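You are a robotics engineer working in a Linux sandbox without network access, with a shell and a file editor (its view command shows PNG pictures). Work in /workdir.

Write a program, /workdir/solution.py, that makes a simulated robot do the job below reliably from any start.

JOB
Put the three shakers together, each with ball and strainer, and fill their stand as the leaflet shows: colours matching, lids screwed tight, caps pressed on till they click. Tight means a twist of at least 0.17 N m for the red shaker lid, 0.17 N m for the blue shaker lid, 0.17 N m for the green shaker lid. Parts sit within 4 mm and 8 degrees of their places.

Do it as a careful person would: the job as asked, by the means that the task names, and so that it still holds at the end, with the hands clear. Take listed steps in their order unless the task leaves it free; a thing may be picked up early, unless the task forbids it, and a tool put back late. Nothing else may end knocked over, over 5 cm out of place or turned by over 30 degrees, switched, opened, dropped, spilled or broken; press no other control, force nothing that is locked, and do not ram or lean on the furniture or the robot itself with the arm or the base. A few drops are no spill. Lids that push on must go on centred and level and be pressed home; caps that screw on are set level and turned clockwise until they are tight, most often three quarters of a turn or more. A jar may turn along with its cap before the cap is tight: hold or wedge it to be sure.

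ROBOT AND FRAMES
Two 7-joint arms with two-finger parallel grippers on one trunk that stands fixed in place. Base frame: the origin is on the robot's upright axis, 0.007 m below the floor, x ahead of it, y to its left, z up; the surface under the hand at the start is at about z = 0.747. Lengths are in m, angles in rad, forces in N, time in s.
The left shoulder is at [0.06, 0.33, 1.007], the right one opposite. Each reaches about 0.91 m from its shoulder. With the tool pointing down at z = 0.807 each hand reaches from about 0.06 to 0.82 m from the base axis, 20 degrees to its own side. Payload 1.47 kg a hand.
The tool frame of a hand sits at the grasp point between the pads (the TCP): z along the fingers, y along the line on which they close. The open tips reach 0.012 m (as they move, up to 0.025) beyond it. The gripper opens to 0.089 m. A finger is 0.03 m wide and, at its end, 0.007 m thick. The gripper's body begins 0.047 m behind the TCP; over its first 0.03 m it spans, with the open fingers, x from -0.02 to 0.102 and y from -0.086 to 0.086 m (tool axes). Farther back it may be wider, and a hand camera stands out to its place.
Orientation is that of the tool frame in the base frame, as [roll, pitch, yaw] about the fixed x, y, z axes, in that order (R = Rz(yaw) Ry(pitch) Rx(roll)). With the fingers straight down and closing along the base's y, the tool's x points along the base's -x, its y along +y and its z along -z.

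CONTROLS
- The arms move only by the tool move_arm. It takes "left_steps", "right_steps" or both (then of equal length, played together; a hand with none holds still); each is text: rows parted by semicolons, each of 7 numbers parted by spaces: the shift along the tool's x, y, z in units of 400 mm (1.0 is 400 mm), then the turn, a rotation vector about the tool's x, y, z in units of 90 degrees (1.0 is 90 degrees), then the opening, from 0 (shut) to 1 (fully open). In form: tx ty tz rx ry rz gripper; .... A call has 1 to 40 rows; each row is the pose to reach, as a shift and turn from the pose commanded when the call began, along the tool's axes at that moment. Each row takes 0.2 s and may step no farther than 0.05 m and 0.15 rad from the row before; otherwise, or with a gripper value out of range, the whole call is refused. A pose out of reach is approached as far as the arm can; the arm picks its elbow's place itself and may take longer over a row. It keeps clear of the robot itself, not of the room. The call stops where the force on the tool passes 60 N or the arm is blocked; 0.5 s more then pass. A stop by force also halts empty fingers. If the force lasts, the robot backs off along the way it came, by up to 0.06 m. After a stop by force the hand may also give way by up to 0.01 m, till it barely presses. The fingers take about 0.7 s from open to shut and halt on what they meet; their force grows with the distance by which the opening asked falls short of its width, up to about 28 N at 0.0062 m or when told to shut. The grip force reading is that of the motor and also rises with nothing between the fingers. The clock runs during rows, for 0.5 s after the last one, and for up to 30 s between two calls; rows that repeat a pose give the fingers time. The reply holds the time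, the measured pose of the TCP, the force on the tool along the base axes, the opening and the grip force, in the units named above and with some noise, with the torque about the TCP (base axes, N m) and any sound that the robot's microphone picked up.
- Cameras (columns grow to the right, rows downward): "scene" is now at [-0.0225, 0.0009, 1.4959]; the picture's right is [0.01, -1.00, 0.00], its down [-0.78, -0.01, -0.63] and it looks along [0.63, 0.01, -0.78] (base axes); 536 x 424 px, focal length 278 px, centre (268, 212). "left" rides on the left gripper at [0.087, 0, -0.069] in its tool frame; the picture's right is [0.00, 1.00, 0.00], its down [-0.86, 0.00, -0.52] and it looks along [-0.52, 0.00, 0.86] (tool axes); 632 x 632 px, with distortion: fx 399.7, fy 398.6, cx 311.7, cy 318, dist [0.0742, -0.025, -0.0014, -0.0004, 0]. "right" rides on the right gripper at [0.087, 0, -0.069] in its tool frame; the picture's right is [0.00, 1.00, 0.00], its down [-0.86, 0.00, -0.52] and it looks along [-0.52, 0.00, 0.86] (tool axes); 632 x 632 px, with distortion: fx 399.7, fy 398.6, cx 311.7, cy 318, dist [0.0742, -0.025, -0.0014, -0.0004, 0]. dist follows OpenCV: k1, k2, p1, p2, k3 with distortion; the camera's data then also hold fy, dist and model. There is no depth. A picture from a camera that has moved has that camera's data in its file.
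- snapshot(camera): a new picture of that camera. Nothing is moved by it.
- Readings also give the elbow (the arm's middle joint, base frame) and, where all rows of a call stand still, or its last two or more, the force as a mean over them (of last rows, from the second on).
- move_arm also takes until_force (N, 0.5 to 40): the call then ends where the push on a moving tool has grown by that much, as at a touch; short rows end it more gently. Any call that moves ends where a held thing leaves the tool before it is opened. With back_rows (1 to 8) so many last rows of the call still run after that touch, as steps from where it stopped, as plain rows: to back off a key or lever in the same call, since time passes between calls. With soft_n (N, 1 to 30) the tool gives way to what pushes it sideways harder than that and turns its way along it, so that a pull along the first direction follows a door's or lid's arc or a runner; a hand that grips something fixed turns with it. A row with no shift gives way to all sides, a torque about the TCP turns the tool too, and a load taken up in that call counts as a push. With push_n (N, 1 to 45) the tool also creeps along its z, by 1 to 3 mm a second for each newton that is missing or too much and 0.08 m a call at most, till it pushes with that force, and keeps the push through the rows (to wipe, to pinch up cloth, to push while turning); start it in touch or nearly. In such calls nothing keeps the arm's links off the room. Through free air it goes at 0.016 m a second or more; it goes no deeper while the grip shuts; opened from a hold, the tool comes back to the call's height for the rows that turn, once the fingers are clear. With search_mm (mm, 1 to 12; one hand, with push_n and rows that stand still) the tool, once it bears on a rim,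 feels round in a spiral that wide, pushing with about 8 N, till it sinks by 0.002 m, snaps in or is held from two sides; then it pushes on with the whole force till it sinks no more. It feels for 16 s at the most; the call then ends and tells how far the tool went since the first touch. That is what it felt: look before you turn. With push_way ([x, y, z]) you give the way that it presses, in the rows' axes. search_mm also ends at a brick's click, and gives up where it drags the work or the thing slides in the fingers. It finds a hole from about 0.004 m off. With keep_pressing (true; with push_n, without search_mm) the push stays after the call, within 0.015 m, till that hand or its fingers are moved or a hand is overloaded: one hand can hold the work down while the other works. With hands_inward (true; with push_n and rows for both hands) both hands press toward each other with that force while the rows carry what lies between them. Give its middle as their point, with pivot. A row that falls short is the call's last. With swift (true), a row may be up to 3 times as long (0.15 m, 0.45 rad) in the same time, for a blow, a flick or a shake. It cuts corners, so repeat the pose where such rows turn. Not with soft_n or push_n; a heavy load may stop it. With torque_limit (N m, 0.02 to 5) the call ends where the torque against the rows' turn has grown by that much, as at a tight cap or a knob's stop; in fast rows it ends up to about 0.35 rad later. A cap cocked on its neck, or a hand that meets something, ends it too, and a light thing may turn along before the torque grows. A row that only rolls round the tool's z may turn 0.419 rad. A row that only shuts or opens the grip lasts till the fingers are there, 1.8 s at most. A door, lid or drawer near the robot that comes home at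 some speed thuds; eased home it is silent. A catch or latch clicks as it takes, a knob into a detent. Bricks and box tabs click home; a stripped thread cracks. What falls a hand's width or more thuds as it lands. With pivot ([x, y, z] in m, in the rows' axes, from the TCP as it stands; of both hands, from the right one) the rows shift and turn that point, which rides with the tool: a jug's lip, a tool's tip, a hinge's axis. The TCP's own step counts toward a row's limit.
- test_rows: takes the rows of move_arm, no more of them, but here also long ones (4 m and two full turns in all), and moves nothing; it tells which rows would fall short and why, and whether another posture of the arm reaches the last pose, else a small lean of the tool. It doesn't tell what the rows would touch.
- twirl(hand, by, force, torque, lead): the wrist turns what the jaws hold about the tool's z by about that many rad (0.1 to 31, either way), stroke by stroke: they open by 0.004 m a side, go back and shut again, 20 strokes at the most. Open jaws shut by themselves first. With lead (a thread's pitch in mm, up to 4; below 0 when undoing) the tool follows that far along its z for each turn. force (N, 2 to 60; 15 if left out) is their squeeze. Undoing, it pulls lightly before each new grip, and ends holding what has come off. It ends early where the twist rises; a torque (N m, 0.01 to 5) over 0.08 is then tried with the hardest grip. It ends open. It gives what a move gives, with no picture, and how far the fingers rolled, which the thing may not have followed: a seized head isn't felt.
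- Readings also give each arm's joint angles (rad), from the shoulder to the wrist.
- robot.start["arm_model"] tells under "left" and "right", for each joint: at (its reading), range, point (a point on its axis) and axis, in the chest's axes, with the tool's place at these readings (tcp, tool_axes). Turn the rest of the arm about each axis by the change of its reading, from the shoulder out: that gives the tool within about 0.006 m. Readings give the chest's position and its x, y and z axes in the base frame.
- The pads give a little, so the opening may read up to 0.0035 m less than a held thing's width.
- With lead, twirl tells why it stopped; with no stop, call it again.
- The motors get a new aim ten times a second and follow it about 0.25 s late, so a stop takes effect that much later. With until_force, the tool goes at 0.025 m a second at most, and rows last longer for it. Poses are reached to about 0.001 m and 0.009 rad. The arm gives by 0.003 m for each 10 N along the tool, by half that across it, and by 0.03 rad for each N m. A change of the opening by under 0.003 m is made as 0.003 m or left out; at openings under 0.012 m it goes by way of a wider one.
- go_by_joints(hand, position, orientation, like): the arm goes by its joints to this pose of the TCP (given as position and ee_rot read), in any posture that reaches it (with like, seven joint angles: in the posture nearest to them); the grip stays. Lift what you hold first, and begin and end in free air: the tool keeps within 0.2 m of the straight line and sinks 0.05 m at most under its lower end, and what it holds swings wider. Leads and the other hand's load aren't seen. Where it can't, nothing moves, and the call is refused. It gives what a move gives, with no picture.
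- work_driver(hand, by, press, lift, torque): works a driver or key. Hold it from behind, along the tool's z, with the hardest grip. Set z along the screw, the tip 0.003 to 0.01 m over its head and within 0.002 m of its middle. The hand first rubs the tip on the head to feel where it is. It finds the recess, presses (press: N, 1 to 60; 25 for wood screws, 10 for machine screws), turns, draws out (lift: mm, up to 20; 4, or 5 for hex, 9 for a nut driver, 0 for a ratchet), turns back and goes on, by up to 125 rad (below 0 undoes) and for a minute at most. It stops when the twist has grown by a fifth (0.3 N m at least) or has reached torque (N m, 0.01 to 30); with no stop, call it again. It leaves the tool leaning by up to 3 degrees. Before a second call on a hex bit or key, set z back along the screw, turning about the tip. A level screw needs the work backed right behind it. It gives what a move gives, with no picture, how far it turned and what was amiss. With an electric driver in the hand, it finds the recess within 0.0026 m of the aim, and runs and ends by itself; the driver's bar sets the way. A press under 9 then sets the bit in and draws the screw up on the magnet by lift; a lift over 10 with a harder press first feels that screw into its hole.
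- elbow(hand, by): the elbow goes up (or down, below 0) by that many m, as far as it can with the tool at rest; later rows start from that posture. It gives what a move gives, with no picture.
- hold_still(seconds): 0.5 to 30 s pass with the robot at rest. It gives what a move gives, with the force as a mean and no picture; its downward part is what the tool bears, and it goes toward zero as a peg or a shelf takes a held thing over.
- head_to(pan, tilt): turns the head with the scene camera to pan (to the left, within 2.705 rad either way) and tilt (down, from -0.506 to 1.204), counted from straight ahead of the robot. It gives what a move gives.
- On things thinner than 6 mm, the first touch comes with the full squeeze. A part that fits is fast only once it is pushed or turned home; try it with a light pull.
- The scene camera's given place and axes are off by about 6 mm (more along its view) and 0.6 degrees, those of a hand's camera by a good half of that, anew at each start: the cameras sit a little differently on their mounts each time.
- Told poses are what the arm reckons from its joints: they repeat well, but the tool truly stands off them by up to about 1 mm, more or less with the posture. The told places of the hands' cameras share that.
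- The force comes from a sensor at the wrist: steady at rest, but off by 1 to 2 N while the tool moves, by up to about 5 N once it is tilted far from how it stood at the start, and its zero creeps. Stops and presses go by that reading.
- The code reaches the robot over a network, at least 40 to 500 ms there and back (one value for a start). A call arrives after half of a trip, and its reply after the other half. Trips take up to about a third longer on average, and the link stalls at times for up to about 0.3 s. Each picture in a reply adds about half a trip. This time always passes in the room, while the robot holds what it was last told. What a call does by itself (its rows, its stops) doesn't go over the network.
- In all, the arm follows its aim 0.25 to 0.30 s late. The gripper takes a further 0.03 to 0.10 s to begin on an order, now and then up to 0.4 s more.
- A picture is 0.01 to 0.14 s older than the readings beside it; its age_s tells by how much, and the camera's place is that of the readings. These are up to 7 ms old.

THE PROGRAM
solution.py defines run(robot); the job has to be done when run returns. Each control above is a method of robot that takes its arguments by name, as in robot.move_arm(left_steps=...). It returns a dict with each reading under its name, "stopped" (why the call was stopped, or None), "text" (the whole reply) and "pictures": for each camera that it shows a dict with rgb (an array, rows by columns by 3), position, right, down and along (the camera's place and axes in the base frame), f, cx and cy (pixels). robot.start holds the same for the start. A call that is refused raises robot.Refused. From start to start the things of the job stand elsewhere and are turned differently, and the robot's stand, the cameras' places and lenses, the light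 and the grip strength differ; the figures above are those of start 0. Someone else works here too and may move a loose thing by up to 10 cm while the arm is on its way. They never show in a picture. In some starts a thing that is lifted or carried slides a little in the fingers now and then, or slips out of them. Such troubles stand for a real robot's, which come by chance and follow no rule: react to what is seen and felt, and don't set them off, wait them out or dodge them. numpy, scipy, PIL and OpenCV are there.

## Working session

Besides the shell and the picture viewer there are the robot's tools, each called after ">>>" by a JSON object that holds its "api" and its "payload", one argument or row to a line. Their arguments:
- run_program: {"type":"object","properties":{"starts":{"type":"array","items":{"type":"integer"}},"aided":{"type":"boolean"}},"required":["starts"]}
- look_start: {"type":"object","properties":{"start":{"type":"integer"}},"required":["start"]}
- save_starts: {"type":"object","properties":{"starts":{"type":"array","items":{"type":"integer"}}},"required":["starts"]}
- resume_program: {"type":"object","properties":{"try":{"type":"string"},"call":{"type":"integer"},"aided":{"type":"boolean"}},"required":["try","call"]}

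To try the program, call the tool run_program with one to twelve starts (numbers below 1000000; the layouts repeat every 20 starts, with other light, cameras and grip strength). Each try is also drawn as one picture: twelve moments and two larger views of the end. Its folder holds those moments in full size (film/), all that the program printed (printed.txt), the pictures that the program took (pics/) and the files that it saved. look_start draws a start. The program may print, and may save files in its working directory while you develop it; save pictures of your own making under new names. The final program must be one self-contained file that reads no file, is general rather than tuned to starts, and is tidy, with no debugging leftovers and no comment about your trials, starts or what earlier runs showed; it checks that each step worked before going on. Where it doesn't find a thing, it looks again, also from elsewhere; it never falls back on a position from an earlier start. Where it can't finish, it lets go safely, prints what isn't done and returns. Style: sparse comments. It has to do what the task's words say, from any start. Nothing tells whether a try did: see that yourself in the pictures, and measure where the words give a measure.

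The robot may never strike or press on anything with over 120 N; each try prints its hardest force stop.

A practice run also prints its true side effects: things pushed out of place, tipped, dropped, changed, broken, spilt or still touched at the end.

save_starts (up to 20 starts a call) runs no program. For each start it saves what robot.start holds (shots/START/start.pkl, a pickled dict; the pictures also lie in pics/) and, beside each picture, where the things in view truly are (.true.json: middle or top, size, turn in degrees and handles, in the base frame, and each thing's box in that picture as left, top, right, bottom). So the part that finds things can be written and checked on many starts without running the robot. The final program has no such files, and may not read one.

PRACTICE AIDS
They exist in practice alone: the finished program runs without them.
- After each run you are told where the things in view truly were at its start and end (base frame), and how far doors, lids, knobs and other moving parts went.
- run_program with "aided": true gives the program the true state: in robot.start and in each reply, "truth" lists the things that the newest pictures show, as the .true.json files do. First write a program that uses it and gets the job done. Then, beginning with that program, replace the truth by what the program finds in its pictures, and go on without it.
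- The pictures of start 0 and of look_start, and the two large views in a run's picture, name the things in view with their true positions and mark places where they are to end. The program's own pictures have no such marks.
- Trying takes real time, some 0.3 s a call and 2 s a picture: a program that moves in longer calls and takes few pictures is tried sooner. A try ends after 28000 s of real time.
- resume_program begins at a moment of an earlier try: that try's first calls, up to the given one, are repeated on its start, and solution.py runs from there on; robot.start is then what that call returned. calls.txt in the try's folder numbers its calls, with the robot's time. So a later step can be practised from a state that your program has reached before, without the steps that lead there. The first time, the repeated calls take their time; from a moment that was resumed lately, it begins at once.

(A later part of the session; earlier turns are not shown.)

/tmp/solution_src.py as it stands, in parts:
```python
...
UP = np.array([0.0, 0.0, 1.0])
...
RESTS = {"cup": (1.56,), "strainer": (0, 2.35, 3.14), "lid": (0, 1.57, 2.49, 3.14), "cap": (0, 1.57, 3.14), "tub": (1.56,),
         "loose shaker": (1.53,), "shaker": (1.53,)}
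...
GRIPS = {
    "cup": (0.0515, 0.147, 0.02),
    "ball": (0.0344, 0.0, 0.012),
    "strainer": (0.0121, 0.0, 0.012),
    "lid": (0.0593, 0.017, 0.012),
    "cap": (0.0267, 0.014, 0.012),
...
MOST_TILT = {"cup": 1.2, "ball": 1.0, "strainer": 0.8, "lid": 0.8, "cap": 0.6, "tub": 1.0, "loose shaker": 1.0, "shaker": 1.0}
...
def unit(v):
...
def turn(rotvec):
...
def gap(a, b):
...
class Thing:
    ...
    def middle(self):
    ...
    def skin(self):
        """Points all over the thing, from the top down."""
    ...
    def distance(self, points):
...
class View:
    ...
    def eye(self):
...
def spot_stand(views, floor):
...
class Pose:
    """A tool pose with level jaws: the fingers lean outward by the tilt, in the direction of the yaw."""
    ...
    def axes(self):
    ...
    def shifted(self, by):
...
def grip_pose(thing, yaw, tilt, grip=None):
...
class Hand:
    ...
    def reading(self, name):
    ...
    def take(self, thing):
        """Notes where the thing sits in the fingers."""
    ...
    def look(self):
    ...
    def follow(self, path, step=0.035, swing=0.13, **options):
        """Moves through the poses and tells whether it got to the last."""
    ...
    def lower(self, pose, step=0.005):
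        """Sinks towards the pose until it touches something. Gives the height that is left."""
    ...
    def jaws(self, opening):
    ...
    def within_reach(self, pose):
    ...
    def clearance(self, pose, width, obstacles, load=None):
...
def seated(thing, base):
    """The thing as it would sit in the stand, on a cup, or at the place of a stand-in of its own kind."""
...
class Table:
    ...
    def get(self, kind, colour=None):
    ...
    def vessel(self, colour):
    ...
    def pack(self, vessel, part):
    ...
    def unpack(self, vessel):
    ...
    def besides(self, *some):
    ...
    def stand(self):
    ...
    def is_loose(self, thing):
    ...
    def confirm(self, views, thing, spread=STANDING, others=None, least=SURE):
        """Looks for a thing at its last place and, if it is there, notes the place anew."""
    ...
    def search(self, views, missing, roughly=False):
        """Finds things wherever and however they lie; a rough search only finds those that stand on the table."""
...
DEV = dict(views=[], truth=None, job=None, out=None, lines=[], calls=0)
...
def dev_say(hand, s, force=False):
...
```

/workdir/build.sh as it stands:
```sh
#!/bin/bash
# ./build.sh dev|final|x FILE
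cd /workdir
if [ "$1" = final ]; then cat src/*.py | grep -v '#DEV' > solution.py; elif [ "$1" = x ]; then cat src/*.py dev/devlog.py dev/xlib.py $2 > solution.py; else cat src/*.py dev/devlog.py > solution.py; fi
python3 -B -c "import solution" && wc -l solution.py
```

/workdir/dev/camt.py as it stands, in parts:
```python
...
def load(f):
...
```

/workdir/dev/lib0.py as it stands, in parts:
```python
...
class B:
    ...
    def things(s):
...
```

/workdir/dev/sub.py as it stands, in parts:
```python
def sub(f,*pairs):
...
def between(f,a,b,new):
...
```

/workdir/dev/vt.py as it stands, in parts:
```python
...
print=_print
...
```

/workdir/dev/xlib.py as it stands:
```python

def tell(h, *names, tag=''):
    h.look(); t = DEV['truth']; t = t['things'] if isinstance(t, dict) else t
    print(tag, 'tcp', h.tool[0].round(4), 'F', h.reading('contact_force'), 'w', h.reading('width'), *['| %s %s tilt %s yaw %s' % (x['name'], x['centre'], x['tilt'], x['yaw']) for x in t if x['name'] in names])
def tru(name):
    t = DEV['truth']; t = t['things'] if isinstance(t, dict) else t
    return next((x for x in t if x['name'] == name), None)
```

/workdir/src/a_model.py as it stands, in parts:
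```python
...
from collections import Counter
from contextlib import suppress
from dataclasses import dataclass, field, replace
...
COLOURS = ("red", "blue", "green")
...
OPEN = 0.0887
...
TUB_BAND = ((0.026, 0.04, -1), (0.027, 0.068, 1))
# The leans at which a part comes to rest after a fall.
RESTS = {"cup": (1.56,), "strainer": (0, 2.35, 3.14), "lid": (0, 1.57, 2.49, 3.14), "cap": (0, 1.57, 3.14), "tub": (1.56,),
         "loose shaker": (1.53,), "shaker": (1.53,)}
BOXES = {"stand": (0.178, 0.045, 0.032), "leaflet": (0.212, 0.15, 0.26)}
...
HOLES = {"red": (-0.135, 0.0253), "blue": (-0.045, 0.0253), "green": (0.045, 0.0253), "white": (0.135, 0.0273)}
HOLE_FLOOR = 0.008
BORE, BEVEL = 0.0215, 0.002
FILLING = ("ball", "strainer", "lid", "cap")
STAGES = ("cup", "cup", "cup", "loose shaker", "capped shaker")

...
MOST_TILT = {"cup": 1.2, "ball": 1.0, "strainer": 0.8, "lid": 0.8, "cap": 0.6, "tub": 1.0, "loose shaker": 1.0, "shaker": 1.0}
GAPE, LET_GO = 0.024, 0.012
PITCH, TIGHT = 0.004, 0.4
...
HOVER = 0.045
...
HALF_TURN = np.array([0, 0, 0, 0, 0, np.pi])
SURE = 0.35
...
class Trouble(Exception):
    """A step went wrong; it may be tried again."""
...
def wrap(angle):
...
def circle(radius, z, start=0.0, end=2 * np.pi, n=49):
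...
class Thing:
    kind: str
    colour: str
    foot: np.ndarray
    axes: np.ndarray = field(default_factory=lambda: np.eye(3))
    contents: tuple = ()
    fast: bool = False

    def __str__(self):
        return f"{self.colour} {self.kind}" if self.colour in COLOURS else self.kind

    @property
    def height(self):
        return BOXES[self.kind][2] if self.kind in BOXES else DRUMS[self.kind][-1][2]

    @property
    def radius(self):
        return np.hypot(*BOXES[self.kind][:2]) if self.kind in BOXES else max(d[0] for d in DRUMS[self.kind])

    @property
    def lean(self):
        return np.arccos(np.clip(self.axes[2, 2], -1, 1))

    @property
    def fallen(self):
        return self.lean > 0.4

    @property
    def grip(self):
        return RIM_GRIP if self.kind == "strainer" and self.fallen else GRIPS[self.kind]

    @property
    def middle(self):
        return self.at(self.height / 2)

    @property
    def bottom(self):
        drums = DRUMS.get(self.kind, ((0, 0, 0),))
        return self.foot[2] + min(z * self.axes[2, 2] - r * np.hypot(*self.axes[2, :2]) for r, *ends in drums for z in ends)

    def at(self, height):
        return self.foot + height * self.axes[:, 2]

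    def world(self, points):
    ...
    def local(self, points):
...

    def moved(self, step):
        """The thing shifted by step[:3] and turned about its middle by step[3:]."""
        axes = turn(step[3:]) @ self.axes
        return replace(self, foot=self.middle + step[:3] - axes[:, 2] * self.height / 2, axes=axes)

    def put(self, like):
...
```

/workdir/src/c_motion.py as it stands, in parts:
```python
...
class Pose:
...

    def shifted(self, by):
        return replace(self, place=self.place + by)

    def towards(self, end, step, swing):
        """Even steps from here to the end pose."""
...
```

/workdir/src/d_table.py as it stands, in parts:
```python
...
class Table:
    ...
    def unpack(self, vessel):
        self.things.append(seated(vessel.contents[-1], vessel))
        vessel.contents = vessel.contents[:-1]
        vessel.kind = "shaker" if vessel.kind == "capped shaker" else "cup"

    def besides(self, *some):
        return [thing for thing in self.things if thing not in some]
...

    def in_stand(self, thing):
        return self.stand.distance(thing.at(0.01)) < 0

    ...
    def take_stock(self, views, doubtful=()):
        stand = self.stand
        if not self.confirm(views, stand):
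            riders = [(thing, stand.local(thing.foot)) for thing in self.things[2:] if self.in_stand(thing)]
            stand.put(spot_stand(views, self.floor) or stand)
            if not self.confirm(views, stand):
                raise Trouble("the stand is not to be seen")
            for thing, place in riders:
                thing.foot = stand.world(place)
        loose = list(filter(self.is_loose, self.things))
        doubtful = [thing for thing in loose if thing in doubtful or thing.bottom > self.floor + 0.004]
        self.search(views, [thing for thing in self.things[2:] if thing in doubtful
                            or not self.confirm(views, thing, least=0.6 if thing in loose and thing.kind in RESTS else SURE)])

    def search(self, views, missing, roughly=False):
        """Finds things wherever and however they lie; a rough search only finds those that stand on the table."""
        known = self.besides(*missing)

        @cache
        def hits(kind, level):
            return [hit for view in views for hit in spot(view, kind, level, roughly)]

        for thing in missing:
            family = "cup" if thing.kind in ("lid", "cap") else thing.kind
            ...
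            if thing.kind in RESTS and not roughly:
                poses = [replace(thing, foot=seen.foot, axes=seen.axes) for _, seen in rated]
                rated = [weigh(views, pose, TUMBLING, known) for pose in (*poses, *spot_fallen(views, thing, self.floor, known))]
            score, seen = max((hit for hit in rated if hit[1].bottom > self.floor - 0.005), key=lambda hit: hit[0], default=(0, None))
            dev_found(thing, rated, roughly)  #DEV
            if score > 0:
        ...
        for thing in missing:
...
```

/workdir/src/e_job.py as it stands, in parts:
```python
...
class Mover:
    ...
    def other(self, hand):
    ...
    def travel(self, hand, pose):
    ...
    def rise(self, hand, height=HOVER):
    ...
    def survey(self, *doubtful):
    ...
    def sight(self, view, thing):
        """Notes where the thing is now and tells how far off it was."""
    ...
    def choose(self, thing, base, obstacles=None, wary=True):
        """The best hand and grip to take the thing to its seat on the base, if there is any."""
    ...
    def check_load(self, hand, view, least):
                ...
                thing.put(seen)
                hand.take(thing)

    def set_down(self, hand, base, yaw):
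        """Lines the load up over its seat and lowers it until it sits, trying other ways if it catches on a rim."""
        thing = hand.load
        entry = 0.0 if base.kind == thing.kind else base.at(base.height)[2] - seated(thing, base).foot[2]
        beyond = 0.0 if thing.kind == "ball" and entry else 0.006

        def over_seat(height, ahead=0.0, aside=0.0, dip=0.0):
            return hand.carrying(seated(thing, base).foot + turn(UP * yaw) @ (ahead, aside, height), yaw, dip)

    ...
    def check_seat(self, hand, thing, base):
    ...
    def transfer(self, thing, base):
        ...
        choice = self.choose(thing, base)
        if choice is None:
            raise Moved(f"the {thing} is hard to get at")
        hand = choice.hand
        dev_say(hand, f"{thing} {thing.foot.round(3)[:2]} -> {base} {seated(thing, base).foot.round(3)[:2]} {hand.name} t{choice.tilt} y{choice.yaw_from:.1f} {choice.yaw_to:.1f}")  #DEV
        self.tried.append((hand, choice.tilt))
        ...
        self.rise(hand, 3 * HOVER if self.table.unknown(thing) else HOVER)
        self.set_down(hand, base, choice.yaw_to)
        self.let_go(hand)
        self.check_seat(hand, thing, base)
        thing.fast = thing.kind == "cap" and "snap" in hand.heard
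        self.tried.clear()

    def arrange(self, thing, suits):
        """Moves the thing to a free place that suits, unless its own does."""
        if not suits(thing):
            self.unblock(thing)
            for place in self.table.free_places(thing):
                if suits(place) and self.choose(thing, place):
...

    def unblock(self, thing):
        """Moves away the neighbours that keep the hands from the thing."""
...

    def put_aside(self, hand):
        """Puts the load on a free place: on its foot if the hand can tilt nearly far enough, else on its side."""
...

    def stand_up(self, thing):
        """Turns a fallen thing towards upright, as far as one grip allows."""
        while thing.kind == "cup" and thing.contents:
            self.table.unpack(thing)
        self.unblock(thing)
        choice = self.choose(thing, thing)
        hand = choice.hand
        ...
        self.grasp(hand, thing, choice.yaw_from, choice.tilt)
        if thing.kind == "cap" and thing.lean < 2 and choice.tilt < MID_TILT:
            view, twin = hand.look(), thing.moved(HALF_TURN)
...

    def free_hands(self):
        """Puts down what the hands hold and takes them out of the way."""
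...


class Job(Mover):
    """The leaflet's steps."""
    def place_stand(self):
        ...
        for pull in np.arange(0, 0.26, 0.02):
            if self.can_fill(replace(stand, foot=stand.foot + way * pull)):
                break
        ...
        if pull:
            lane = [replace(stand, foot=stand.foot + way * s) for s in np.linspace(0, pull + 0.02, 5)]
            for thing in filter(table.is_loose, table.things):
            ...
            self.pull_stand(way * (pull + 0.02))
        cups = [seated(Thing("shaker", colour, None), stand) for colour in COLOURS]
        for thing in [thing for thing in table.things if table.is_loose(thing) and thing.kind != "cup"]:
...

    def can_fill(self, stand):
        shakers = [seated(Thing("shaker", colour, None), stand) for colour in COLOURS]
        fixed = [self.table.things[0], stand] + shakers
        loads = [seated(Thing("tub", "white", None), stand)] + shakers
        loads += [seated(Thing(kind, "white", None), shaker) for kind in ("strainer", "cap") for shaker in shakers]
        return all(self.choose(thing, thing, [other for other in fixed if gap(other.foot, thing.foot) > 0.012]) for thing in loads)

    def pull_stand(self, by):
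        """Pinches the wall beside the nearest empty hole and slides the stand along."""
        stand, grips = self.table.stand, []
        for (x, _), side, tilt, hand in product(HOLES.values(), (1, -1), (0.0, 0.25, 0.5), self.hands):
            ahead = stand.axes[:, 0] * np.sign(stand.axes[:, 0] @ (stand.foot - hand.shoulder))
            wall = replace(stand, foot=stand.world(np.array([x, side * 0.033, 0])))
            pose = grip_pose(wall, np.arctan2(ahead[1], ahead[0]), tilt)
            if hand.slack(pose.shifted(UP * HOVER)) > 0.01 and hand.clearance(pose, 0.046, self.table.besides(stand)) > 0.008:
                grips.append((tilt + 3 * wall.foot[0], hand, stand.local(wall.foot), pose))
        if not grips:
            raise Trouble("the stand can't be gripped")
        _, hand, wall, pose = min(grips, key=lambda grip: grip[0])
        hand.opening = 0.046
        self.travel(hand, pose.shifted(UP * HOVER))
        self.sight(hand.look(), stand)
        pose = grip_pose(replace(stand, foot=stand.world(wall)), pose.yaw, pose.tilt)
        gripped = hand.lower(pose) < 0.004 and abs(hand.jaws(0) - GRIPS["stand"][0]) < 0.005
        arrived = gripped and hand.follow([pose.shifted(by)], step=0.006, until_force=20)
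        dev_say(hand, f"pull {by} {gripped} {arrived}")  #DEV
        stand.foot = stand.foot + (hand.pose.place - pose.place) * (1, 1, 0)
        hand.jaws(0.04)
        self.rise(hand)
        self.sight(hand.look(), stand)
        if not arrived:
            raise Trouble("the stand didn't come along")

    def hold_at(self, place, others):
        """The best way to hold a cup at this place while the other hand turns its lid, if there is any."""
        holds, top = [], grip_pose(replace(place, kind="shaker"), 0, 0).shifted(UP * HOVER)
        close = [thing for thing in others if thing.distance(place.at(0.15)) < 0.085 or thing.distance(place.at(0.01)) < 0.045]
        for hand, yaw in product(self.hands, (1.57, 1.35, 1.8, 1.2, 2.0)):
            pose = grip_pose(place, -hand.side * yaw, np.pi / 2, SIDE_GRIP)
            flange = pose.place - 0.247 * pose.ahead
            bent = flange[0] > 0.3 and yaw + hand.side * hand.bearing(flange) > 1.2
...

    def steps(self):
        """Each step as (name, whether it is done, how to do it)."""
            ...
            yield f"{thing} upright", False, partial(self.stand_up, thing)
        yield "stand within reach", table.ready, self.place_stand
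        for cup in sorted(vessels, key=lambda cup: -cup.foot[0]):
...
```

```bash
cd /workdir/dev && cat > t42.py <<'E'
"""how many dropped parts can be gripped"""
from vt import *
import pickle,random
rng=np.random.default_rng(int(sys.argv[1]))
class Rb: start=pickle.load(open(sorted(glob.glob('/workdir/shots/*/start.pkl'))[0],'rb'))
def cases():
    out=[]
    for f in sorted(glob.glob('/workdir/runs/04[235]_*/dev.pkl')):
        D=pickle.load(open(f,'rb')); V=D['views']
        for a,b in zip(V,V[1:]):
            if a['fits'] and b['fits']:
                t=a['fits'][0][1]
                if t['kind'] in GRIPS and t['kind']!='stand' and abs(b['width']-GRIPS[t['kind']][0])<.004 and gap(a['tool'][0],b['tool'][0])>.05:
                    out.append((f.split('/')[-2],a,t,b['tool'][0],D['area']))
    return out
def make(c):
    name,a,t,to,area=c
    job=Job(Rb); T=job.table; T.things=[Thing(**x) for x in a['things']]; T.floor=a['floor']; T.area=area
    th=min((x for x in T.things if x.kind==t['kind']),key=lambda x:gap(x.foot,t['foot'])); p0=th.foot.copy()
    for _ in range(50):
        p=p0+(to-p0)*rng.uniform(-.3,.9).__max__(0) if False else p0+(to-p0)*max(0,rng.uniform(-.3,.9))
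        p[2]=T.floor
        if T.stand.distance(p+UP*.01)<.02: continue
        lean=rng.choice((0,)+RESTS.get(th.kind,())+((1.56,) if th.height>.08 else ()))
        th.axes=turn(UP*rng.uniform(0,6.28))@turn((0,lean,0)) if lean else np.eye(3)
        q=p+np.r_[rng.normal(0,.1 if th.kind=='ball' else .06,2),0]; ok=None
        for s in np.linspace(0,1,60):
            th.foot=th.foot+(p+(q-p)*s-th.middle); th.foot[2]+=T.floor-th.bottom
            if min(o.distance(th.skin()).min() for o in T.besides(th))<.002: break
            ok=th.foot.copy()
        if ok is None: continue
        th.foot=ok-unit(q-p)*(rng.uniform(0,.015) if s<1 else 0)
        if cv2.pointPolygonTest(area,tuple(th.middle[:2]),True)>-.06 and min(o.distance(th.skin()).min() for o in T.besides(th))>0: return job,th
    return None,None
if __name__=='__main__':
  C=cases(); N=Counter()
  for i in rng.permutation(len(C))[:int(sys.argv[2])]:
    job,th=make(C[i])
    if not job: continue
    T=job.table; fixed=[o for o in T.things if not T.is_loose(o)]
    if job.choose(th,th): r='free'
    elif job.choose(th,th,fixed): r='neighbours'
    else:
        old=dict(MOST_TILT); MOST_TILT.update({k:max(1.,v) for k,v in old.items()})
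        r='tilt' if job.choose(th,th,fixed) else 'vessels' if job.choose(th,th,T.things[:2]) else 'stand' if job.choose(th,th,T.things[:1]) else 'never'
        MOST_TILT.update(old)
        print(r,th.kind,'l%.1f'%th.lean,th.middle[:2].round(2),'y%.1f'%np.arctan2(th.axes[1,2],th.axes[0,2]),'gap %.0f'%(1000*T.stand.distance(th.skin()).min()))
    N[r]+=1
  print(len(C),N)
E
(OMP_NUM_THREADS=1 timeout 550 python3 t42.py 1 200 > /tmp/a.txt 2>&1 &  OMP_NUM_THREADS=1 timeout 550 python3 t42.py 2 200 > /tmp/b.txt 2>&1; wait); cat /tmp/a.txt /tmp/b.txt | sort | cut -c1-150
```

```text
408 Counter({'free': 166, 'neighbours': 14, 'stand': 10, 'never': 7, 'vessels': 2})
408 Counter({'free': 167, 'stand': 13, 'neighbours': 10, 'vessels': 6, 'never': 3, 'tilt': 1})
never cap l1.6 [ 0.36 -0.34] y-3.0 gap 196
never cup l1.6 [0.75 0.22] y-0.1 gap 65
never cup l1.6 [0.81 0.12] y1.0 gap 10
never cup l1.6 [0.82 0.28] y1.5 gap 65
never cup l1.6 [0.83 0.04] y-0.1 gap 11
never cup l1.6 [0.85 0.16] y0.6 gap 28
never cup l1.6 [0.85 0.18] y0.8 gap 8
never cup l1.6 [0.88 0.26] y0.8 gap 78
never cup l1.6 [0.88 0.35] y1.6 gap 140
never lid l1.6 [ 0.76 -0.23] y2.3 gap 172
stand ball l0.0 [0.62 0.07] y0.0 gap 6
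stand cap l0.0 [0.72 0.12] y0.0 gap 7
stand cap l1.6 [ 0.63 -0.04] y-1.2 gap 23
stand cap l1.6 [ 0.69 -0.16] y2.0 gap 8
stand cap l1.6 [0.63 0.04] y1.5 gap 5
stand cap l1.6 [0.71 0.13] y1.7 gap 16
stand cup l1.6 [ 0.53 -0.01] y2.7 gap 8
stand cup l1.6 [0.49 0.17] y-0.7 gap 15
stand cup l1.6 [0.53 0.02] y-1.5 gap 28
stand cup l1.6 [0.55 0.03] y0.7 gap 22
stand cup l1.6 [0.55 0.2 ] y0.8 gap 7
stand cup l1.6 [0.57 0.04] y0.9 gap 9
stand cup l1.6 [0.58 0.15] y1.0 gap 12
stand cup l1.6 [0.69 0.06] y-1.8 gap 16
stand cup l1.6 [0.87 0.24] y2.7 gap 9
stand lid l1.6 [ 0.54 -0.19] y0.8 gap 13
stand lid l2.5 [ 0.54 -0.2 ] y-1.0 gap 4
stand shaker l1.5 [ 0.45 -0.01] y0.0 gap 25
stand shaker l1.6 [0.56 0.13] y-0.9 gap 5
stand shaker l1.6 [0.58 0.03] y-1.2 gap 24
stand strainer l2.4 [ 0.69 -0.01] y0.6 gap 13
stand strainer l2.4 [0.63 0.04] y1.3 gap 9
stand tub l1.6 [ 0.52 -0.13] y0.9 gap 15
tilt cap l0.0 [ 0.64 -0.02] y0.0 gap 11
vessels ball l0.0 [0.6  0.21] y0.0 gap 5
vessels ball l0.0 [0.61 0.01] y0.0 gap 4
vessels ball l0.0 [0.66 0.27] y0.0 gap 5
vessels ball l0.0 [0.76 0.14] y0.0 gap 8
vessels ball l0.0 [0.8  0.16] y0.0 gap 31
vessels cap l0.0 [0.55 0.02] y0.0 gap 9
vessels cap l0.0 [0.62 0.11] y0.0 gap 10
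vessels cup l1.6 [0.73 0.32] y-1.1 gap 16
```

```bash
cd /workdir && cp -r src dev/src_bak2 && cd dev && cat sub.py && python3 - <<'EOF'
from sub import *
src=open(E).read()
a=src.index('    def can_fill(self, stand):'); b=src.index('    def hold_at(self, place, others):')
src=src[:a]+src[b:]
new='''    def can_fill(self, stand):
        shakers = [seated(Thing("shaker", colour, None), stand) for colour in COLOURS]
        fixed = [self.table.things[0], stand] + shakers
        loads = [seated(Thing("tub", "white", None), stand)] + shakers
        loads += [seated(Thing(kind, "white", None), shaker) for kind in ("strainer", "cap") for shaker in shakers]
        return all(self.choose(thing, thing, [other for other in fixed if gap(other.foot, thing.foot) > 0.012]) for thing in loads)

    def freeing_shift(self, thing, obstacles):
        """The shortest slide of the stand that lets a hand get at the thing."""
        table = self.table
        moving = [table.stand] + table.riders
        staying = [other for other in obstacles if other not in moving]
        for length, way in product((0.025, 0.04, 0.06, 0.09, 0.13), circle(1, 0, n=17)[1:] @ table.stand.axes.T):
            by = length * way
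            if table.bears(table.stand.shifted(by)) and not any(table.in_lane(other, by, 0.006) for other in staying):
                nearly = [other.shifted(by - 0.006 * way) for other in moving]
                if self.choose(thing, thing, nearly + staying) and self.can_fill(table.stand.shifted(by)):
                    return by
        raise Trouble(f"the {thing} can't be gripped where it is")

    def stand_grip(self, by):
        """The best hand, wall beside an empty hole and pose to slide the stand."""
        stand, grips = self.table.stand, []
        for (*place, across), tilt, hand in product(WALLS, (0.0, 0.25, 0.5), self.hands):
            wall = replace(stand, foot=stand.world(np.array([*place, 0])))
            bearing = hand.bearing(wall.foot)
            for off in wrap(np.arctan2(stand.axes[1, 0], stand.axes[0, 0]) + across - bearing + np.array([0, np.pi])):
                pose = grip_pose(wall, bearing + off, tilt)
                slack = min(hand.slack(pose.shifted(UP * HOVER + shift)) for shift in (0, by))
                room = min(hand.clearance(pose, WALL_GAPE, self.table.besides(stand)),
                           hand.clearance(pose.shifted(by), WALL_GAPE, self.table.besides(stand, *self.table.riders)))
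                if abs(off) < 1.9 and slack > 0.01 and room > 0.008:
                    grips.append((tilt + 0.3 * abs(off) + 3 * wall.foot[0], hand, stand.local(wall.foot), pose))
        if not grips:
            raise Trouble("the stand can't be gripped")
        return min(grips, key=lambda grip: grip[0])[1:]

    def slide_stand(self, by):
        """Clears the stand's way, pinches one of its walls and slides it along."""
        table, stand = self.table, self.table.stand
        for thing in filter(table.is_loose, table.things):
            if table.in_lane(thing, by, 0.006):
                self.arrange(thing, lambda at: not table.in_lane(at, by, 0.03))
        hand, wall, pose = self.stand_grip(by)
        with table.riding():
            hand.opening = WALL_GAPE
            self.travel(hand, pose.shifted(UP * HOVER))
            self.sight(hand.look(), stand)
            pose = grip_pose(replace(stand, foot=stand.world(wall)), pose.yaw, pose.tilt)
            gripped = hand.lower(pose) < 0.004 and abs(hand.jaws(0) - GRIPS["stand"][0]) < 0.007
            arrived = gripped and hand.follow([pose.shifted(by)], step=0.005, until_force=20)
            dev_say(hand, f"pull {by} {gripped} {arrived} w{hand.reading('width')}", True)  #DEV
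            stand.foot = stand.foot + (hand.pose.place - pose.place) * (1, 1, 0)
            hand.jaws(0.04)
            self.rise(hand)
            self.sight(hand.look(), stand)
        if not arrived:
            raise Trouble("the stand didn't come along")

'''
a=src.index('    def put_aside(self, hand):')
open(E,'w').write(src[:a]+new+src[a:])
between(E,'            lane = [replace(stand','        cups = [seated(Thing("shaker"','            self.slide_stand(way * (pull + 0.02))\n')
sub(E,('self.can_fill(replace(stand, foot=stand.foot + way * pull))','self.can_fill(stand.shifted(way * pull))'),
('''        if choice is None:
            raise Trouble(f"the {thing} can't be gripped where it is")
        room = partial''','''        if choice is None:
            self.slide_stand(self.freeing_shift(thing, self.table.besides(*movable)))
            raise Trouble(f"the {thing} was too close to the stand")
        room = partial'''),
('''        self.set_down(hand, base, choice.yaw_to)
''','''        try:
            self.set_down(hand, base, choice.yaw_to)
        except Trouble as trouble:
            if hand.load or base.kind == thing.kind or gap(thing.foot, seated(thing, base).foot) > 0.015:
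                raise
            print(f"{trouble} right over its place")
            hand.jaws(thing.grip[0])
'''),
('''        while thing.kind == "cup" and thing.contents:
            self.table.unpack(thing)
        self.unblock(thing)
''','''        self.unblock(thing)
'''))
between(E,'        if thing.kind == "cap" and thing.lean < 2','    def free_hands','''        hand.take(thing)
        self.put_aside(hand)
        self.tried.clear()
        laid = thing.axes[:, 2]
        self.survey(thing)
        # From afar a lying cap looks alike at both ends.
        if thing.kind == "cap" and thing.axes[:2, 2] @ laid[:2] < -0.5:
            thing.put(thing.moved(HALF_TURN))

''')
sub(E,('''        yield "stand within reach"''','''        for vessel in vessels:
            yield f"{vessel} checked after its fall", not (vessel.shaken and vessel.contents), partial(self.check_inside, vessel)
        yield "stand within reach"'''),
('''    def steps(self):''','''    def check_inside(self, vessel):
        """After a fall, a lid has to be tightened again, and what was in an open cup has to be seen there."""
        part = vessel.contents[-1]
        part.fast = False
        if vessel.kind == "cup":
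            hand = self.hands[int(vessel.foot[1] < 0)]
            hand.opening = OPEN
            self.travel(hand, hand.within_reach(Pose(vessel.at(0.22), hand.bearing(vessel.foot), 0.4)))
            part = self.table.unpack(vessel)
            self.check_seat(hand, part, vessel)
            self.table.pack(vessel, part)
        vessel.shaken = False

    def steps(self):'''))
sub(A,('''    fast: bool = False
''','''    fast: bool = False
    shaken: bool = False
'''),
('''    def moved(self, step):''','''    def shifted(self, by):
        return replace(self, foot=self.foot + by)

    def moved(self, step):'''),
('HOLE_FLOOR = 0.008\n','''HOLE_FLOOR = 0.008
# Where the stand can be pinched beside its holes, and how the jaws are turned there.
WALLS = [(x, y, 0.0) for x, _ in HOLES.values() for y in (0.033, -0.033)] + [(0.168, 0.0, np.pi / 2)]
'''),('GAPE, LET_GO = 0.024, 0.012','GAPE, LET_GO, WALL_GAPE = 0.024, 0.012, 0.046'),
('''RESTS = {"cup": (1.56,), "strainer": (0, 2.35, 3.14), "lid": (0, 1.57, 2.49, 3.14), "cap": (0, 1.57, 3.14), "tub": (1.56,),
         "loose shaker": (1.53,), "shaker": (1.53,)}''','''RESTS = {"cup": (1.56, 1.3), "strainer": (0, 2.35, 3.14), "lid": (0, 1.57, 2.49, 3.14), "cap": (0, 1.57, 3.14),
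         "tub": (1.56, 1.05), "loose shaker": (1.53, 1.3), "shaker": (1.53, 1.3)}'''),
('after a fall.\nRESTS','after a fall, flat or propped on the stand.\nRESTS'))
sub(D,('''        vessel.kind = "shaker" if vessel.kind == "capped shaker" else "cup"
''','''        vessel.kind = "shaker" if vessel.kind == "capped shaker" else "cup"
        return self.things[-1]
'''),
('''    def in_stand(self, thing):''','''    @property
    def riders(self):
        return list(filter(self.in_stand, self.things[2:]))

    @contextmanager
    def riding(self):
        """Whatever is in the stand goes along to where the stand is noted meanwhile."""
        places = {thing: self.stand.local(thing.foot) for thing in self.riders}
        try:
            yield
        finally:
            for thing, place in places.items():
                thing.foot = self.stand.world(place)

    def in_lane(self, thing, by, room):
        """Whether the stand would close in on the thing, to less than the room, if it slid by this much."""
        gaps = [self.stand.distance(thing.skin() - share * by).min() for share in np.linspace(0, 1, 6)]
        return min(gaps) < min(room, gaps[0] - 0.0005)

    def bears(self, thing):
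        """Whether the table is known to reach under all of the thing."""
        top = cv2.convexHull(np.vstack([self.area[:, 0], self.things[0].skin()[:, :2]]).astype(np.float32))
        return all(cv2.pointPolygonTest(top, (x, y), True) > -0.04 for x, y, _ in thing.skin())

    def in_stand(self, thing):'''),
('''            riders = [(thing, stand.local(thing.foot)) for thing in self.things[2:] if self.in_stand(thing)]
            stand.put(spot_stand(views, self.floor) or stand)
            if not self.confirm(views, stand):
                raise Trouble("the stand is not to be seen")
            for thing, place in riders:
                thing.foot = stand.world(place)
''','''            with self.riding():
                stand.put(spot_stand(views, self.floor) or stand)
                if not self.confirm(views, stand):
                    raise Trouble("the stand is not to be seen")
'''),
('''        self.search(views, [thing for thing in self.things[2:] if thing in doubtful
                            or not self.confirm(views, thing, least=0.6 if thing in loose and thing.kind in RESTS else SURE)])
''','''        missing = [thing for thing in self.things[2:] if thing in doubtful
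                   or not self.confirm(views, thing, least=0.6 if thing in loose and thing.kind in RESTS else SURE)]
        self.search(views, missing)
        for thing in missing:
            thing.shaken = bool(thing.contents)
            if thing.kind == "cup":
                self.find_spilt(views, thing)

    def find_spilt(self, views, cup):
        while cup.contents:
            part = self.unpack(cup)
            try:
                self.search(views, [part])
            except Trouble:
                return self.pack(cup, part)
'''),
('''                poses = [replace(thing, foot=seen.foot, axes=seen.axes) for _, seen in rated]
''','''                upright = [seen for _, seen in rated] + [seated(thing, self.stand)] * (thing.height > 0.08)
                poses = [replace(thing, foot=seen.foot, axes=seen.axes) for seen in upright]
'''))
sub(A,('from contextlib import suppress','from contextlib import contextmanager, suppress'))
sub(E,('not (vessel.shaken and vessel.contents)','not vessel.shaken'))
EOF
cd .. && ./build.sh dev && sed -n '/def place_stand/,/table.ready = True/p' src/e_job.py; grep -n "leaflet" src/a_model.py
```

```text
def sub(f,*pairs):
    s=open('/workdir/src/'+f).read()
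    for a,b in pairs:
        assert s.count(a)==1,(s.count(a),a)
        s=s.replace(a,b)
    open('/workdir/src/'+f,'w').write(s)
def between(f,a,b,new):
    s=open('/workdir/src/'+f).read(); i=s.index(a); j=s.index(b,i) if b else len(s)
    open('/workdir/src/'+f,'w').write(s[:i]+new+s[j:])
A,B,C,D,E=[f+'.py' for f in ('a_model','b_vision','c_motion','d_table','e_job')]
1722 solution.py
    def place_stand(self):
        """Draws the stand nearer if a hole is out of reach, and takes out what its cups would bar."""
        table, stand = self.table, self.table.stand
        way = unit(np.array([-stand.foot[0], 0.1 - stand.foot[1], 0]))
        for pull in np.arange(0, 0.26, 0.02):
            if self.can_fill(replace(stand, foot=stand.foot + way * pull)):
                break
        else:
            raise Trouble("the stand is out of reach")
        if pull:
            lane = [replace(stand, foot=stand.foot + way * s) for s in np.linspace(0, pull + 0.02, 5)]
            for thing in filter(table.is_loose, table.things):
                if min(ghost.distance(thing.at(0.01)) for ghost in lane) < thing.radius + 0.008:
                    self.arrange(thing, lambda at: min(ghost.distance(at.at(0.01)) for ghost in lane) > at.radius + 0.03)
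            self.pull_stand(way * (pull + 0.02))
        cups = [seated(Thing("shaker", colour, None), stand) for colour in COLOURS]
        for thing in [thing for thing in table.things if table.is_loose(thing) and thing.kind != "cup"]:
            later = cups + [other for other in table.besides(thing) if other.kind != "cup"]
            self.arrange(thing, lambda at: self.choose(at, at, later))
        table.ready = True
1:"""Puts the three shakers together and fills their stand, in the order of the leaflet."""
47:BOXES = {"stand": (0.178, 0.045, 0.032), "leaflet": (0.212, 0.15, 0.26)}
244:            if self.kind == "leaflet":Traceback (most recent call last):
  File "<stdin>", line 2, in <module>
FileNotFoundError: [Errno 2] No such file or directory: 'e_job.py'
```

```bash
cd /workdir/dev && cat > e50.py <<'EOF'
from sub import *
between(E,'    def can_fill(self, stand):','    def hold_at(self, place, others):','')
sub(E,('    def put_aside(self, hand):','''    def can_fill(self, stand):
        shakers = [seated(Thing("shaker", colour, None), stand) for colour in COLOURS]
        fixed = [self.table.things[0], stand] + shakers
        loads = [seated(Thing("tub", "white", None), stand)] + shakers
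        loads += [seated(Thing(kind, "white", None), shaker) for kind in ("strainer", "cap") for shaker in shakers]
        return all(self.choose(thing, thing, [other for other in fixed if gap(other.foot, thing.foot) > 0.012]) for thing in loads)

    def freeing_shift(self, thing, obstacles):
        """The shortest slide of the stand that lets a hand get at the thing."""
        table = self.table
        moving = [table.stand] + table.riders
        staying = [other for other in obstacles if other not in moving]
        for length, way in product((0.025, 0.04, 0.06, 0.09, 0.13), circle(1, 0, n=17)[1:] @ table.stand.axes.T):
            by = length * way
            if table.bears(table.stand.shifted(by)) and not any(table.in_lane(other, by, 0.006) for other in staying):
                nearly = [other.shifted(by - 0.006 * way) for other in moving]
                if self.choose(thing, thing, nearly + staying) and self.can_fill(table.stand.shifted(by)):
                    return by
        raise Trouble(f"the {thing} can't be gripped where it is")

    def stand_grip(self, by):
        """The best hand, wall beside an empty hole and pose to slide the stand."""
        stand, grips = self.table.stand, []
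        for (*place, across), tilt, hand in product(WALLS, (0.0, 0.25, 0.5), self.hands):
            wall = replace(stand, foot=stand.world(np.array([*place, 0])))
            bearing = hand.bearing(wall.foot)
            for off in wrap(np.arctan2(stand.axes[1, 0], stand.axes[0, 0]) + across - bearing + np.array([0, np.pi])):
                pose = grip_pose(wall, bearing + off, tilt)
                slack = min(hand.slack(pose.shifted(UP * HOVER + shift)) for shift in (0, by))
                room = min(hand.clearance(pose, WALL_GAPE, self.table.besides(stand)),
                           hand.clearance(pose.shifted(by), WALL_GAPE, self.table.besides(stand, *self.table.riders)))
                if abs(off) < 1.9 and slack > 0.01 and room > 0.008:
                    grips.append((tilt + 0.3 * abs(off) + 3 * wall.foot[0], hand, stand.local(wall.foot), pose))
        if not grips:
            raise Trouble("the stand can't be gripped")
        return min(grips, key=lambda grip: grip[0])[1:]

    def slide_stand(self, by):
        """Clears the stand's way, pinches one of its walls and slides it along."""
        table, stand = self.table, self.table.stand
        for thing in filter(table.is_loose, table.things):
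            if table.in_lane(thing, by, 0.006):
                self.arrange(thing, lambda at: not table.in_lane(at, by, 0.03))
        hand, wall, pose = self.stand_grip(by)
        with table.riding():
            hand.opening = WALL_GAPE
            self.travel(hand, pose.shifted(UP * HOVER))
            self.sight(hand.look(), stand)
            pose = grip_pose(replace(stand, foot=stand.world(wall)), pose.yaw, pose.tilt)
            gripped = hand.lower(pose) < 0.004 and abs(hand.jaws(0) - GRIPS["stand"][0]) < 0.007
            arrived = gripped and hand.follow([pose.shifted(by)], step=0.005, until_force=20)
            dev_say(hand, f"pull {by} {gripped} {arrived} w{hand.reading('width')}", True)  #DEV
            stand.foot = stand.foot + (hand.pose.place - pose.place) * (1, 1, 0)
            hand.jaws(0.04)
            self.rise(hand)
            self.sight(hand.look(), stand)
        if not arrived:
            raise Trouble("the stand didn't come along")

    def put_aside(self, hand):'''))
between(E,'            lane = [replace(stand','        cups = [seated(Thing("shaker"','            self.slide_stand(way * (pull + 0.02))\n')
sub(E,('self.can_fill(replace(stand, foot=stand.foot + way * pull))','self.can_fill(stand.shifted(way * pull))'),
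('''        if choice is None:
            raise Trouble(f"the {thing} can't be gripped where it is")
        room = partial''','''        if choice is None:
            self.slide_stand(self.freeing_shift(thing, self.table.besides(*movable)))
            raise Trouble(f"the {thing} was too close to the stand")
        room = partial'''),
('''        self.set_down(hand, base, choice.yaw_to)
''','''        try:
            self.set_down(hand, base, choice.yaw_to)
        except Trouble as trouble:
            if hand.load or base.kind == thing.kind or gap(thing.foot, seated(thing, base).foot) > 0.015:
                raise
            print(f"{trouble} right over its place")
            hand.jaws(thing.grip[0])
'''),
('''        while thing.kind == "cup" and thing.contents:
            self.table.unpack(thing)
        self.unblock(thing)
''','''        self.unblock(thing)
'''))
between(E,'        if thing.kind == "cap" and thing.lean < 2','    def free_hands','''        hand.take(thing)
        self.put_aside(hand)
        self.tried.clear()
        laid = thing.axes[:, 2]
        self.survey(thing)
        # From afar a lying cap looks alike at both ends.
        if thing.kind == "cap" and thing.axes[:2, 2] @ laid[:2] < -0.5:
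            thing.put(thing.moved(HALF_TURN))

''')
sub(E,('''        yield "stand within reach"''','''        for vessel in vessels:
            yield f"{vessel} checked after its fall", not vessel.shaken, partial(self.check_inside, vessel)
        yield "stand within reach"'''),
('''    def steps(self):''','''    def check_inside(self, vessel):
        """After a fall, a lid has to be tightened again, and what was in an open cup has to be seen there."""
        if vessel.kind == "shaker":
            vessel.contents[-1].fast = False
        elif vessel.kind == "cup" and vessel.contents:
            hand = self.hands[int(vessel.foot[1] < 0)]
            hand.opening = OPEN
            self.travel(hand, hand.within_reach(Pose(vessel.at(0.22), hand.bearing(vessel.foot), 0.4)))
            part = self.table.unpack(vessel)
            self.check_seat(hand, part, vessel)
            self.table.pack(vessel, part)
        vessel.shaken = False

    def steps(self):'''))
sub(A,('''    fast: bool = False
''','''    fast: bool = False
    shaken: bool = False
'''),
('''    def moved(self, step):''','''    def shifted(self, by):
        return replace(self, foot=self.foot + by)

    def moved(self, step):'''),
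('HOLE_FLOOR = 0.008\n','''HOLE_FLOOR = 0.008
# Where the stand can be pinched beside its holes, and how the jaws are turned there.
WALLS = [(x, y, 0.0) for x, _ in HOLES.values() for y in (0.033, -0.033)] + [(0.168, 0.0, np.pi / 2)]
'''),('GAPE, LET_GO = 0.024, 0.012','GAPE, LET_GO, WALL_GAPE = 0.024, 0.012, 0.046'),
('''RESTS = {"cup": (1.56,), "strainer": (0, 2.35, 3.14), "lid": (0, 1.57, 2.49, 3.14), "cap": (0, 1.57, 3.14), "tub": (1.56,),
         "loose shaker": (1.53,), "shaker": (1.53,)}''','''RESTS = {"cup": (1.56, 1.3, 1.8), "strainer": (0, 2.35, 3.14), "lid": (0, 1.57, 2.49, 3.14), "cap": (0, 1.57, 3.14),
         "tub": (1.56, 1.05, 3.14), "loose shaker": (1.53,), "shaker": (1.53, 1.3, 1.8)}'''),
('after a fall.\nRESTS','after a fall, flat or propped on the stand.\nRESTS'))
sub(D,('''        vessel.kind = "shaker" if vessel.kind == "capped shaker" else "cup"
''','''        vessel.kind = "shaker" if vessel.kind == "capped shaker" else "cup"
        return self.things[-1]
'''),
('''    def in_stand(self, thing):''','''    @property
    def riders(self):
        return list(filter(self.in_stand, self.things[2:]))

    @contextmanager
    def riding(self):
        """Whatever is in the stand goes along to where the stand is noted meanwhile."""
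        places = {thing: self.stand.local(thing.foot) for thing in self.riders}
        try:
            yield
        finally:
            for thing, place in places.items():
                thing.foot = self.stand.world(place)

    def in_lane(self, thing, by, room):
        """Whether the stand would close in on the thing, to less than the room, if it slid by this much."""
        gaps = [self.stand.distance(thing.skin() - share * by).min() for share in np.linspace(0, 1, 6)]
        return min(gaps) < min(room, gaps[0] - 0.0005)

    def bears(self, thing):
        """Whether the table is known to reach under all of the thing."""
        top = cv2.convexHull(np.vstack([self.area[:, 0], self.things[0].skin()[:, :2]]).astype(np.float32))
        return all(cv2.pointPolygonTest(top, (x, y), True) > -0.04 for x, y, _ in thing.skin())

    def in_stand(self, thing):'''),
('''            riders = [(thing, stand.local(thing.foot)) for thing in self.things[2:] if self.in_stand(thing)]
            stand.put(spot_stand(views, self.floor) or stand)
            if not self.confirm(views, stand):
                raise Trouble("the stand is not to be seen")
            for thing, place in riders:
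                thing.foot = stand.world(place)
''','''            with self.riding():
                stand.put(spot_stand(views, self.floor) or stand)
                if not self.confirm(views, stand):
                    raise Trouble("the stand is not to be seen")
'''),
('''        self.search(views, [thing for thing in self.things[2:] if thing in doubtful
                            or not self.confirm(views, thing, least=0.6 if thing in loose and thing.kind in RESTS else SURE)])
''','''        missing = [thing for thing in self.things[2:] if thing in doubtful
                   or not self.confirm(views, thing, least=0.6 if thing in loose and thing.kind in RESTS else SURE)]
        self.search(views, missing)
        for thing in missing:
            thing.shaken = bool(thing.contents)
            if thing.kind == "cup":
                self.find_spilt(views, thing)

    def find_spilt(self, views, cup):
        while cup.contents:
            part = self.unpack(cup)
            try:
                self.search(views, [part])
            except Trouble:
                return self.pack(cup, part)
'''),
('''                poses = [replace(thing, foot=seen.foot, axes=seen.axes) for _, seen in rated]
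''','''                upright = [seen for _, seen in rated] + [seated(thing, self.stand)] * (thing.height > 0.08)
                poses = [replace(thing, foot=seen.foot, axes=seen.axes) for seen in upright]
'''))
sub(A,('from contextlib import suppress','from contextlib import contextmanager, suppress'))
EOF
python3 e50.py && cd .. && ./build.sh dev && cd dev && cat > t43.py <<'E'
from t42 import *
C=cases(); N=Counter()
for i in rng.permutation(len(C))[:int(sys.argv[2])]:
    job,th=make(C[i])
    if not job: continue
    T=job.table; fixed=[o for o in T.things if not T.is_loose(o) or o is th]
    if job.choose(th,th,fixed): r='free'
    else:
        t0=time.time(); by=None
        try: by=job.freeing_shift(th,fixed); g=job.stand_grip(by); r='slide'
        except Trouble as e: r='nogrip' if by is not None else 'noshift' if job.choose(th,th,T.things[:1]) else 'never'
        print(r,C[i][0][9:],th.kind,'l%.1f'%th.lean,th.middle[:2].round(2),'y%.1f'%np.arctan2(th.axes[1,2],th.axes[0,2]),'local',T.stand.local(th.middle)[:2].round(2),by is not None and by[:2].round(3),'%.1fs'%(time.time()-t0))
    N[r]+=1
print(N)
E
(OMP_NUM_THREADS=1 timeout 550 python3 t43.py 1 200 > /tmp/a.txt 2>&1 &  OMP_NUM_THREADS=1 timeout 550 python3 t43.py 2 200 > /tmp/b.txt 2>&1; wait); cat /tmp/a.txt /tmp/b.txt | sort | cut -c1-150
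```

```text
1805 solution.py
Counter({'free': 174, 'slide': 16, 'never': 6, 'nogrip': 3, 'noshift': 1})
Counter({'free': 178, 'slide': 13, 'never': 5, 'noshift': 3, 'nogrip': 1})
never 100 cup l1.6 [0.78 0.31] y0.6 local [-0.23  0.11] False 0.4s
never 101 cup l1.6 [0.84 0.42] y-0.5 local [-0.2   0.18] False 0.5s
never 102 cup l1.3 [0.84 0.14] y0.2 local [-0.05  0.13] False 0.5s
never 103 cup l1.8 [0.76 0.22] y-0.1 local [-0.26  0.08] False 0.5s
never 112 cup l1.8 [ 0.65 -0.02] y-0.2 local [ 0.09 -0.13] False 0.4s
never 112 cup l1.8 [0.94 0.26] y1.9 local [-0.23  0.13] False 0.5s
never 117 cup l1.6 [0.91 0.2 ] y0.8 local [-0.12  0.19] False 0.4s
never 119 cup l1.6 [0.45 0.25] y2.9 local [ 0.21 -0.21] False 0.5s
never 119 tub l1.6 [ 0.34 -0.3 ] y-2.6 local [0.29 0.35] False 0.5s
never 119 tub l1.6 [ 0.35 -0.32] y-2.8 local [0.28 0.37] False 0.4s
never 125 cup l1.6 [0.83 0.04] y-0.1 local [-0.1   0.14] False 0.5s
nogrip 100 cup l1.8 [0.61 0.05] y-1.5 local [ 0.01 -0.08] [-0.01  0.13] 0.8s
nogrip 112 ball l0.0 [0.72 0.16] y0.0 local [-0.1  -0.07] [ 0.007 -0.024] 0.6s
nogrip 117 cap l1.6 [ 0.74 -0.14] y0.0 local [0.21 0.  ] [0.017 0.019] 0.4s
nogrip 127 strainer l2.4 [0.63 0.15] y0.5 local [-0.03 -0.1 ] [ 0.011 -0.023] 0.4s
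noshift 100 cap l1.6 [0.63 0.04] y1.5 local [ 0.02 -0.06] False 0.5s
noshift 100 shaker l1.6 [0.58 0.05] y-1.1 local [ 0.02 -0.11] False 0.5s
noshift 102 shaker l1.3 [0.61 0.06] y0.8 local [ 0.03 -0.1 ] False 0.6s
noshift 112 cup l1.8 [0.7  0.03] y1.5 local [ 0.03 -0.08] False 0.5s
slide 100 cup l1.8 [0.59 0.19] y1.5 local [-0.12 -0.09] [ 0.003 -0.04 ] 0.6s
slide 100 shaker l1.6 [0.55 0.02] y0.5 local [ 0.05 -0.14] [-0.01  0.13] 0.8s
slide 100 shaker l1.6 [0.58 0.03] y-1.2 local [ 0.04 -0.11] [-0.01  0.13] 0.8s
slide 101 tub l1.6 [0.53 0.38] y-0.1 local [-0.19 -0.13] [ 0.012 -0.022] 0.3s
slide 108 ball l0.0 [0.71 0.01] y0.0 local [-0.16  0.07] [-0.035  0.019] 1.5s
slide 108 cup l1.3 [ 0.55 -0.06] y-1.4 local [-0.07 -0.08] [ 0.022 -0.012] 0.5s
slide 108 lid l2.5 [ 0.63 -0.36] y0.5 local [0.22 0.03] [0.019 0.016] 0.5s
slide 111 strainer l2.4 [0.59 0.27] y2.0 local [-0.15 -0.07] [ 0.008 -0.059] 0.7s
slide 112 cap l0.0 [0.71 0.07] y0.0 local [-0.01 -0.08] [ 0.016 -0.02 ] 0.6s
slide 113 cap l0.0 [0.62 0.29] y0.0 local [-0.13 -0.06] [ 0.029 -0.028] 1.6s
slide 113 cup l1.3 [0.6  0.07] y1.2 local [ 0.08 -0.09] [ 0.043 -0.042] 0.6s
slide 113 cup l1.3 [0.61 0.05] y1.6 local [ 0.11 -0.08] [ 0.01  -0.023] 0.3s
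slide 113 strainer l2.4 [0.63 0.37] y0.9 local [-0.21 -0.05] [ 0.01  -0.023] 0.4s
slide 114 cap l1.6 [ 0.63 -0.02] y-2.1 local [ 0.06 -0.06] [0.025 0.002] 0.5s
slide 114 cup l1.6 [0.58 0.13] y1.4 local [-0.1 -0.1] [ 0.031 -0.026] 0.5s
slide 114 cup l1.6 [0.63 0.31] y-1.9 local [-0.28 -0.04] [ 0.011 -0.022] 0.5s
slide 115 ball l0.0 [0.48 0.3 ] y0.0 local [-0.1   0.07] [-0.022 -0.012] 0.6s
slide 116 ball l0.0 [0.62 0.11] y0.0 local [-0.08 -0.07] [ 0.011 -0.022] 0.7s
slide 116 cap l1.6 [ 0.63 -0.09] y-1.6 local [ 0.12 -0.07] [ 0.03  -0.027] 0.5s
slide 116 cup l1.3 [0.58 0.04] y-1.0 local [-0.01 -0.12] [ 0.011 -0.023] 0.5s
slide 116 shaker l1.5 [ 0.54 -0.02] y0.1 local [ 0.05 -0.15] [ 0.026 -0.054] 0.7s
slide 117 cup l1.6 [0.62 0.11] y-1.1 local [-0.05 -0.11] [ 0.03  -0.027] 0.5s
slide 117 shaker l1.3 [0.58 0.09] y1.0 local [-0.02 -0.14] [ 0.011 -0.023] 0.4s
slide 125 cup l1.6 [0.56 0.08] y-0.3 local [-0.13 -0.14] [0.037 0.015] 0.6s
slide 126 cap l1.6 [ 0.63 -0.04] y-1.2 local [ 0.08 -0.08] [-0.005  0.13 ] 0.7s
slide 126 cup l1.6 [0.58 0.15] y1.0 local [-0.12 -0.12] [ 0.002 -0.06 ] 0.7s
slide 126 tub l1.6 [ 0.63 -0.09] y-1.4 local [ 0.12 -0.08] [-0.002  0.06 ] 0.6s
slide 128 cup l1.3 [ 0.55 -0.02] y-1.1 local [-0.11 -0.09] [ 0.035 -0.019] 0.7s
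slide 128 shaker l1.3 [0.55 0.06] y-1.3 local [-0.19 -0.1 ] [ 0.007 -0.024] 0.4s
```

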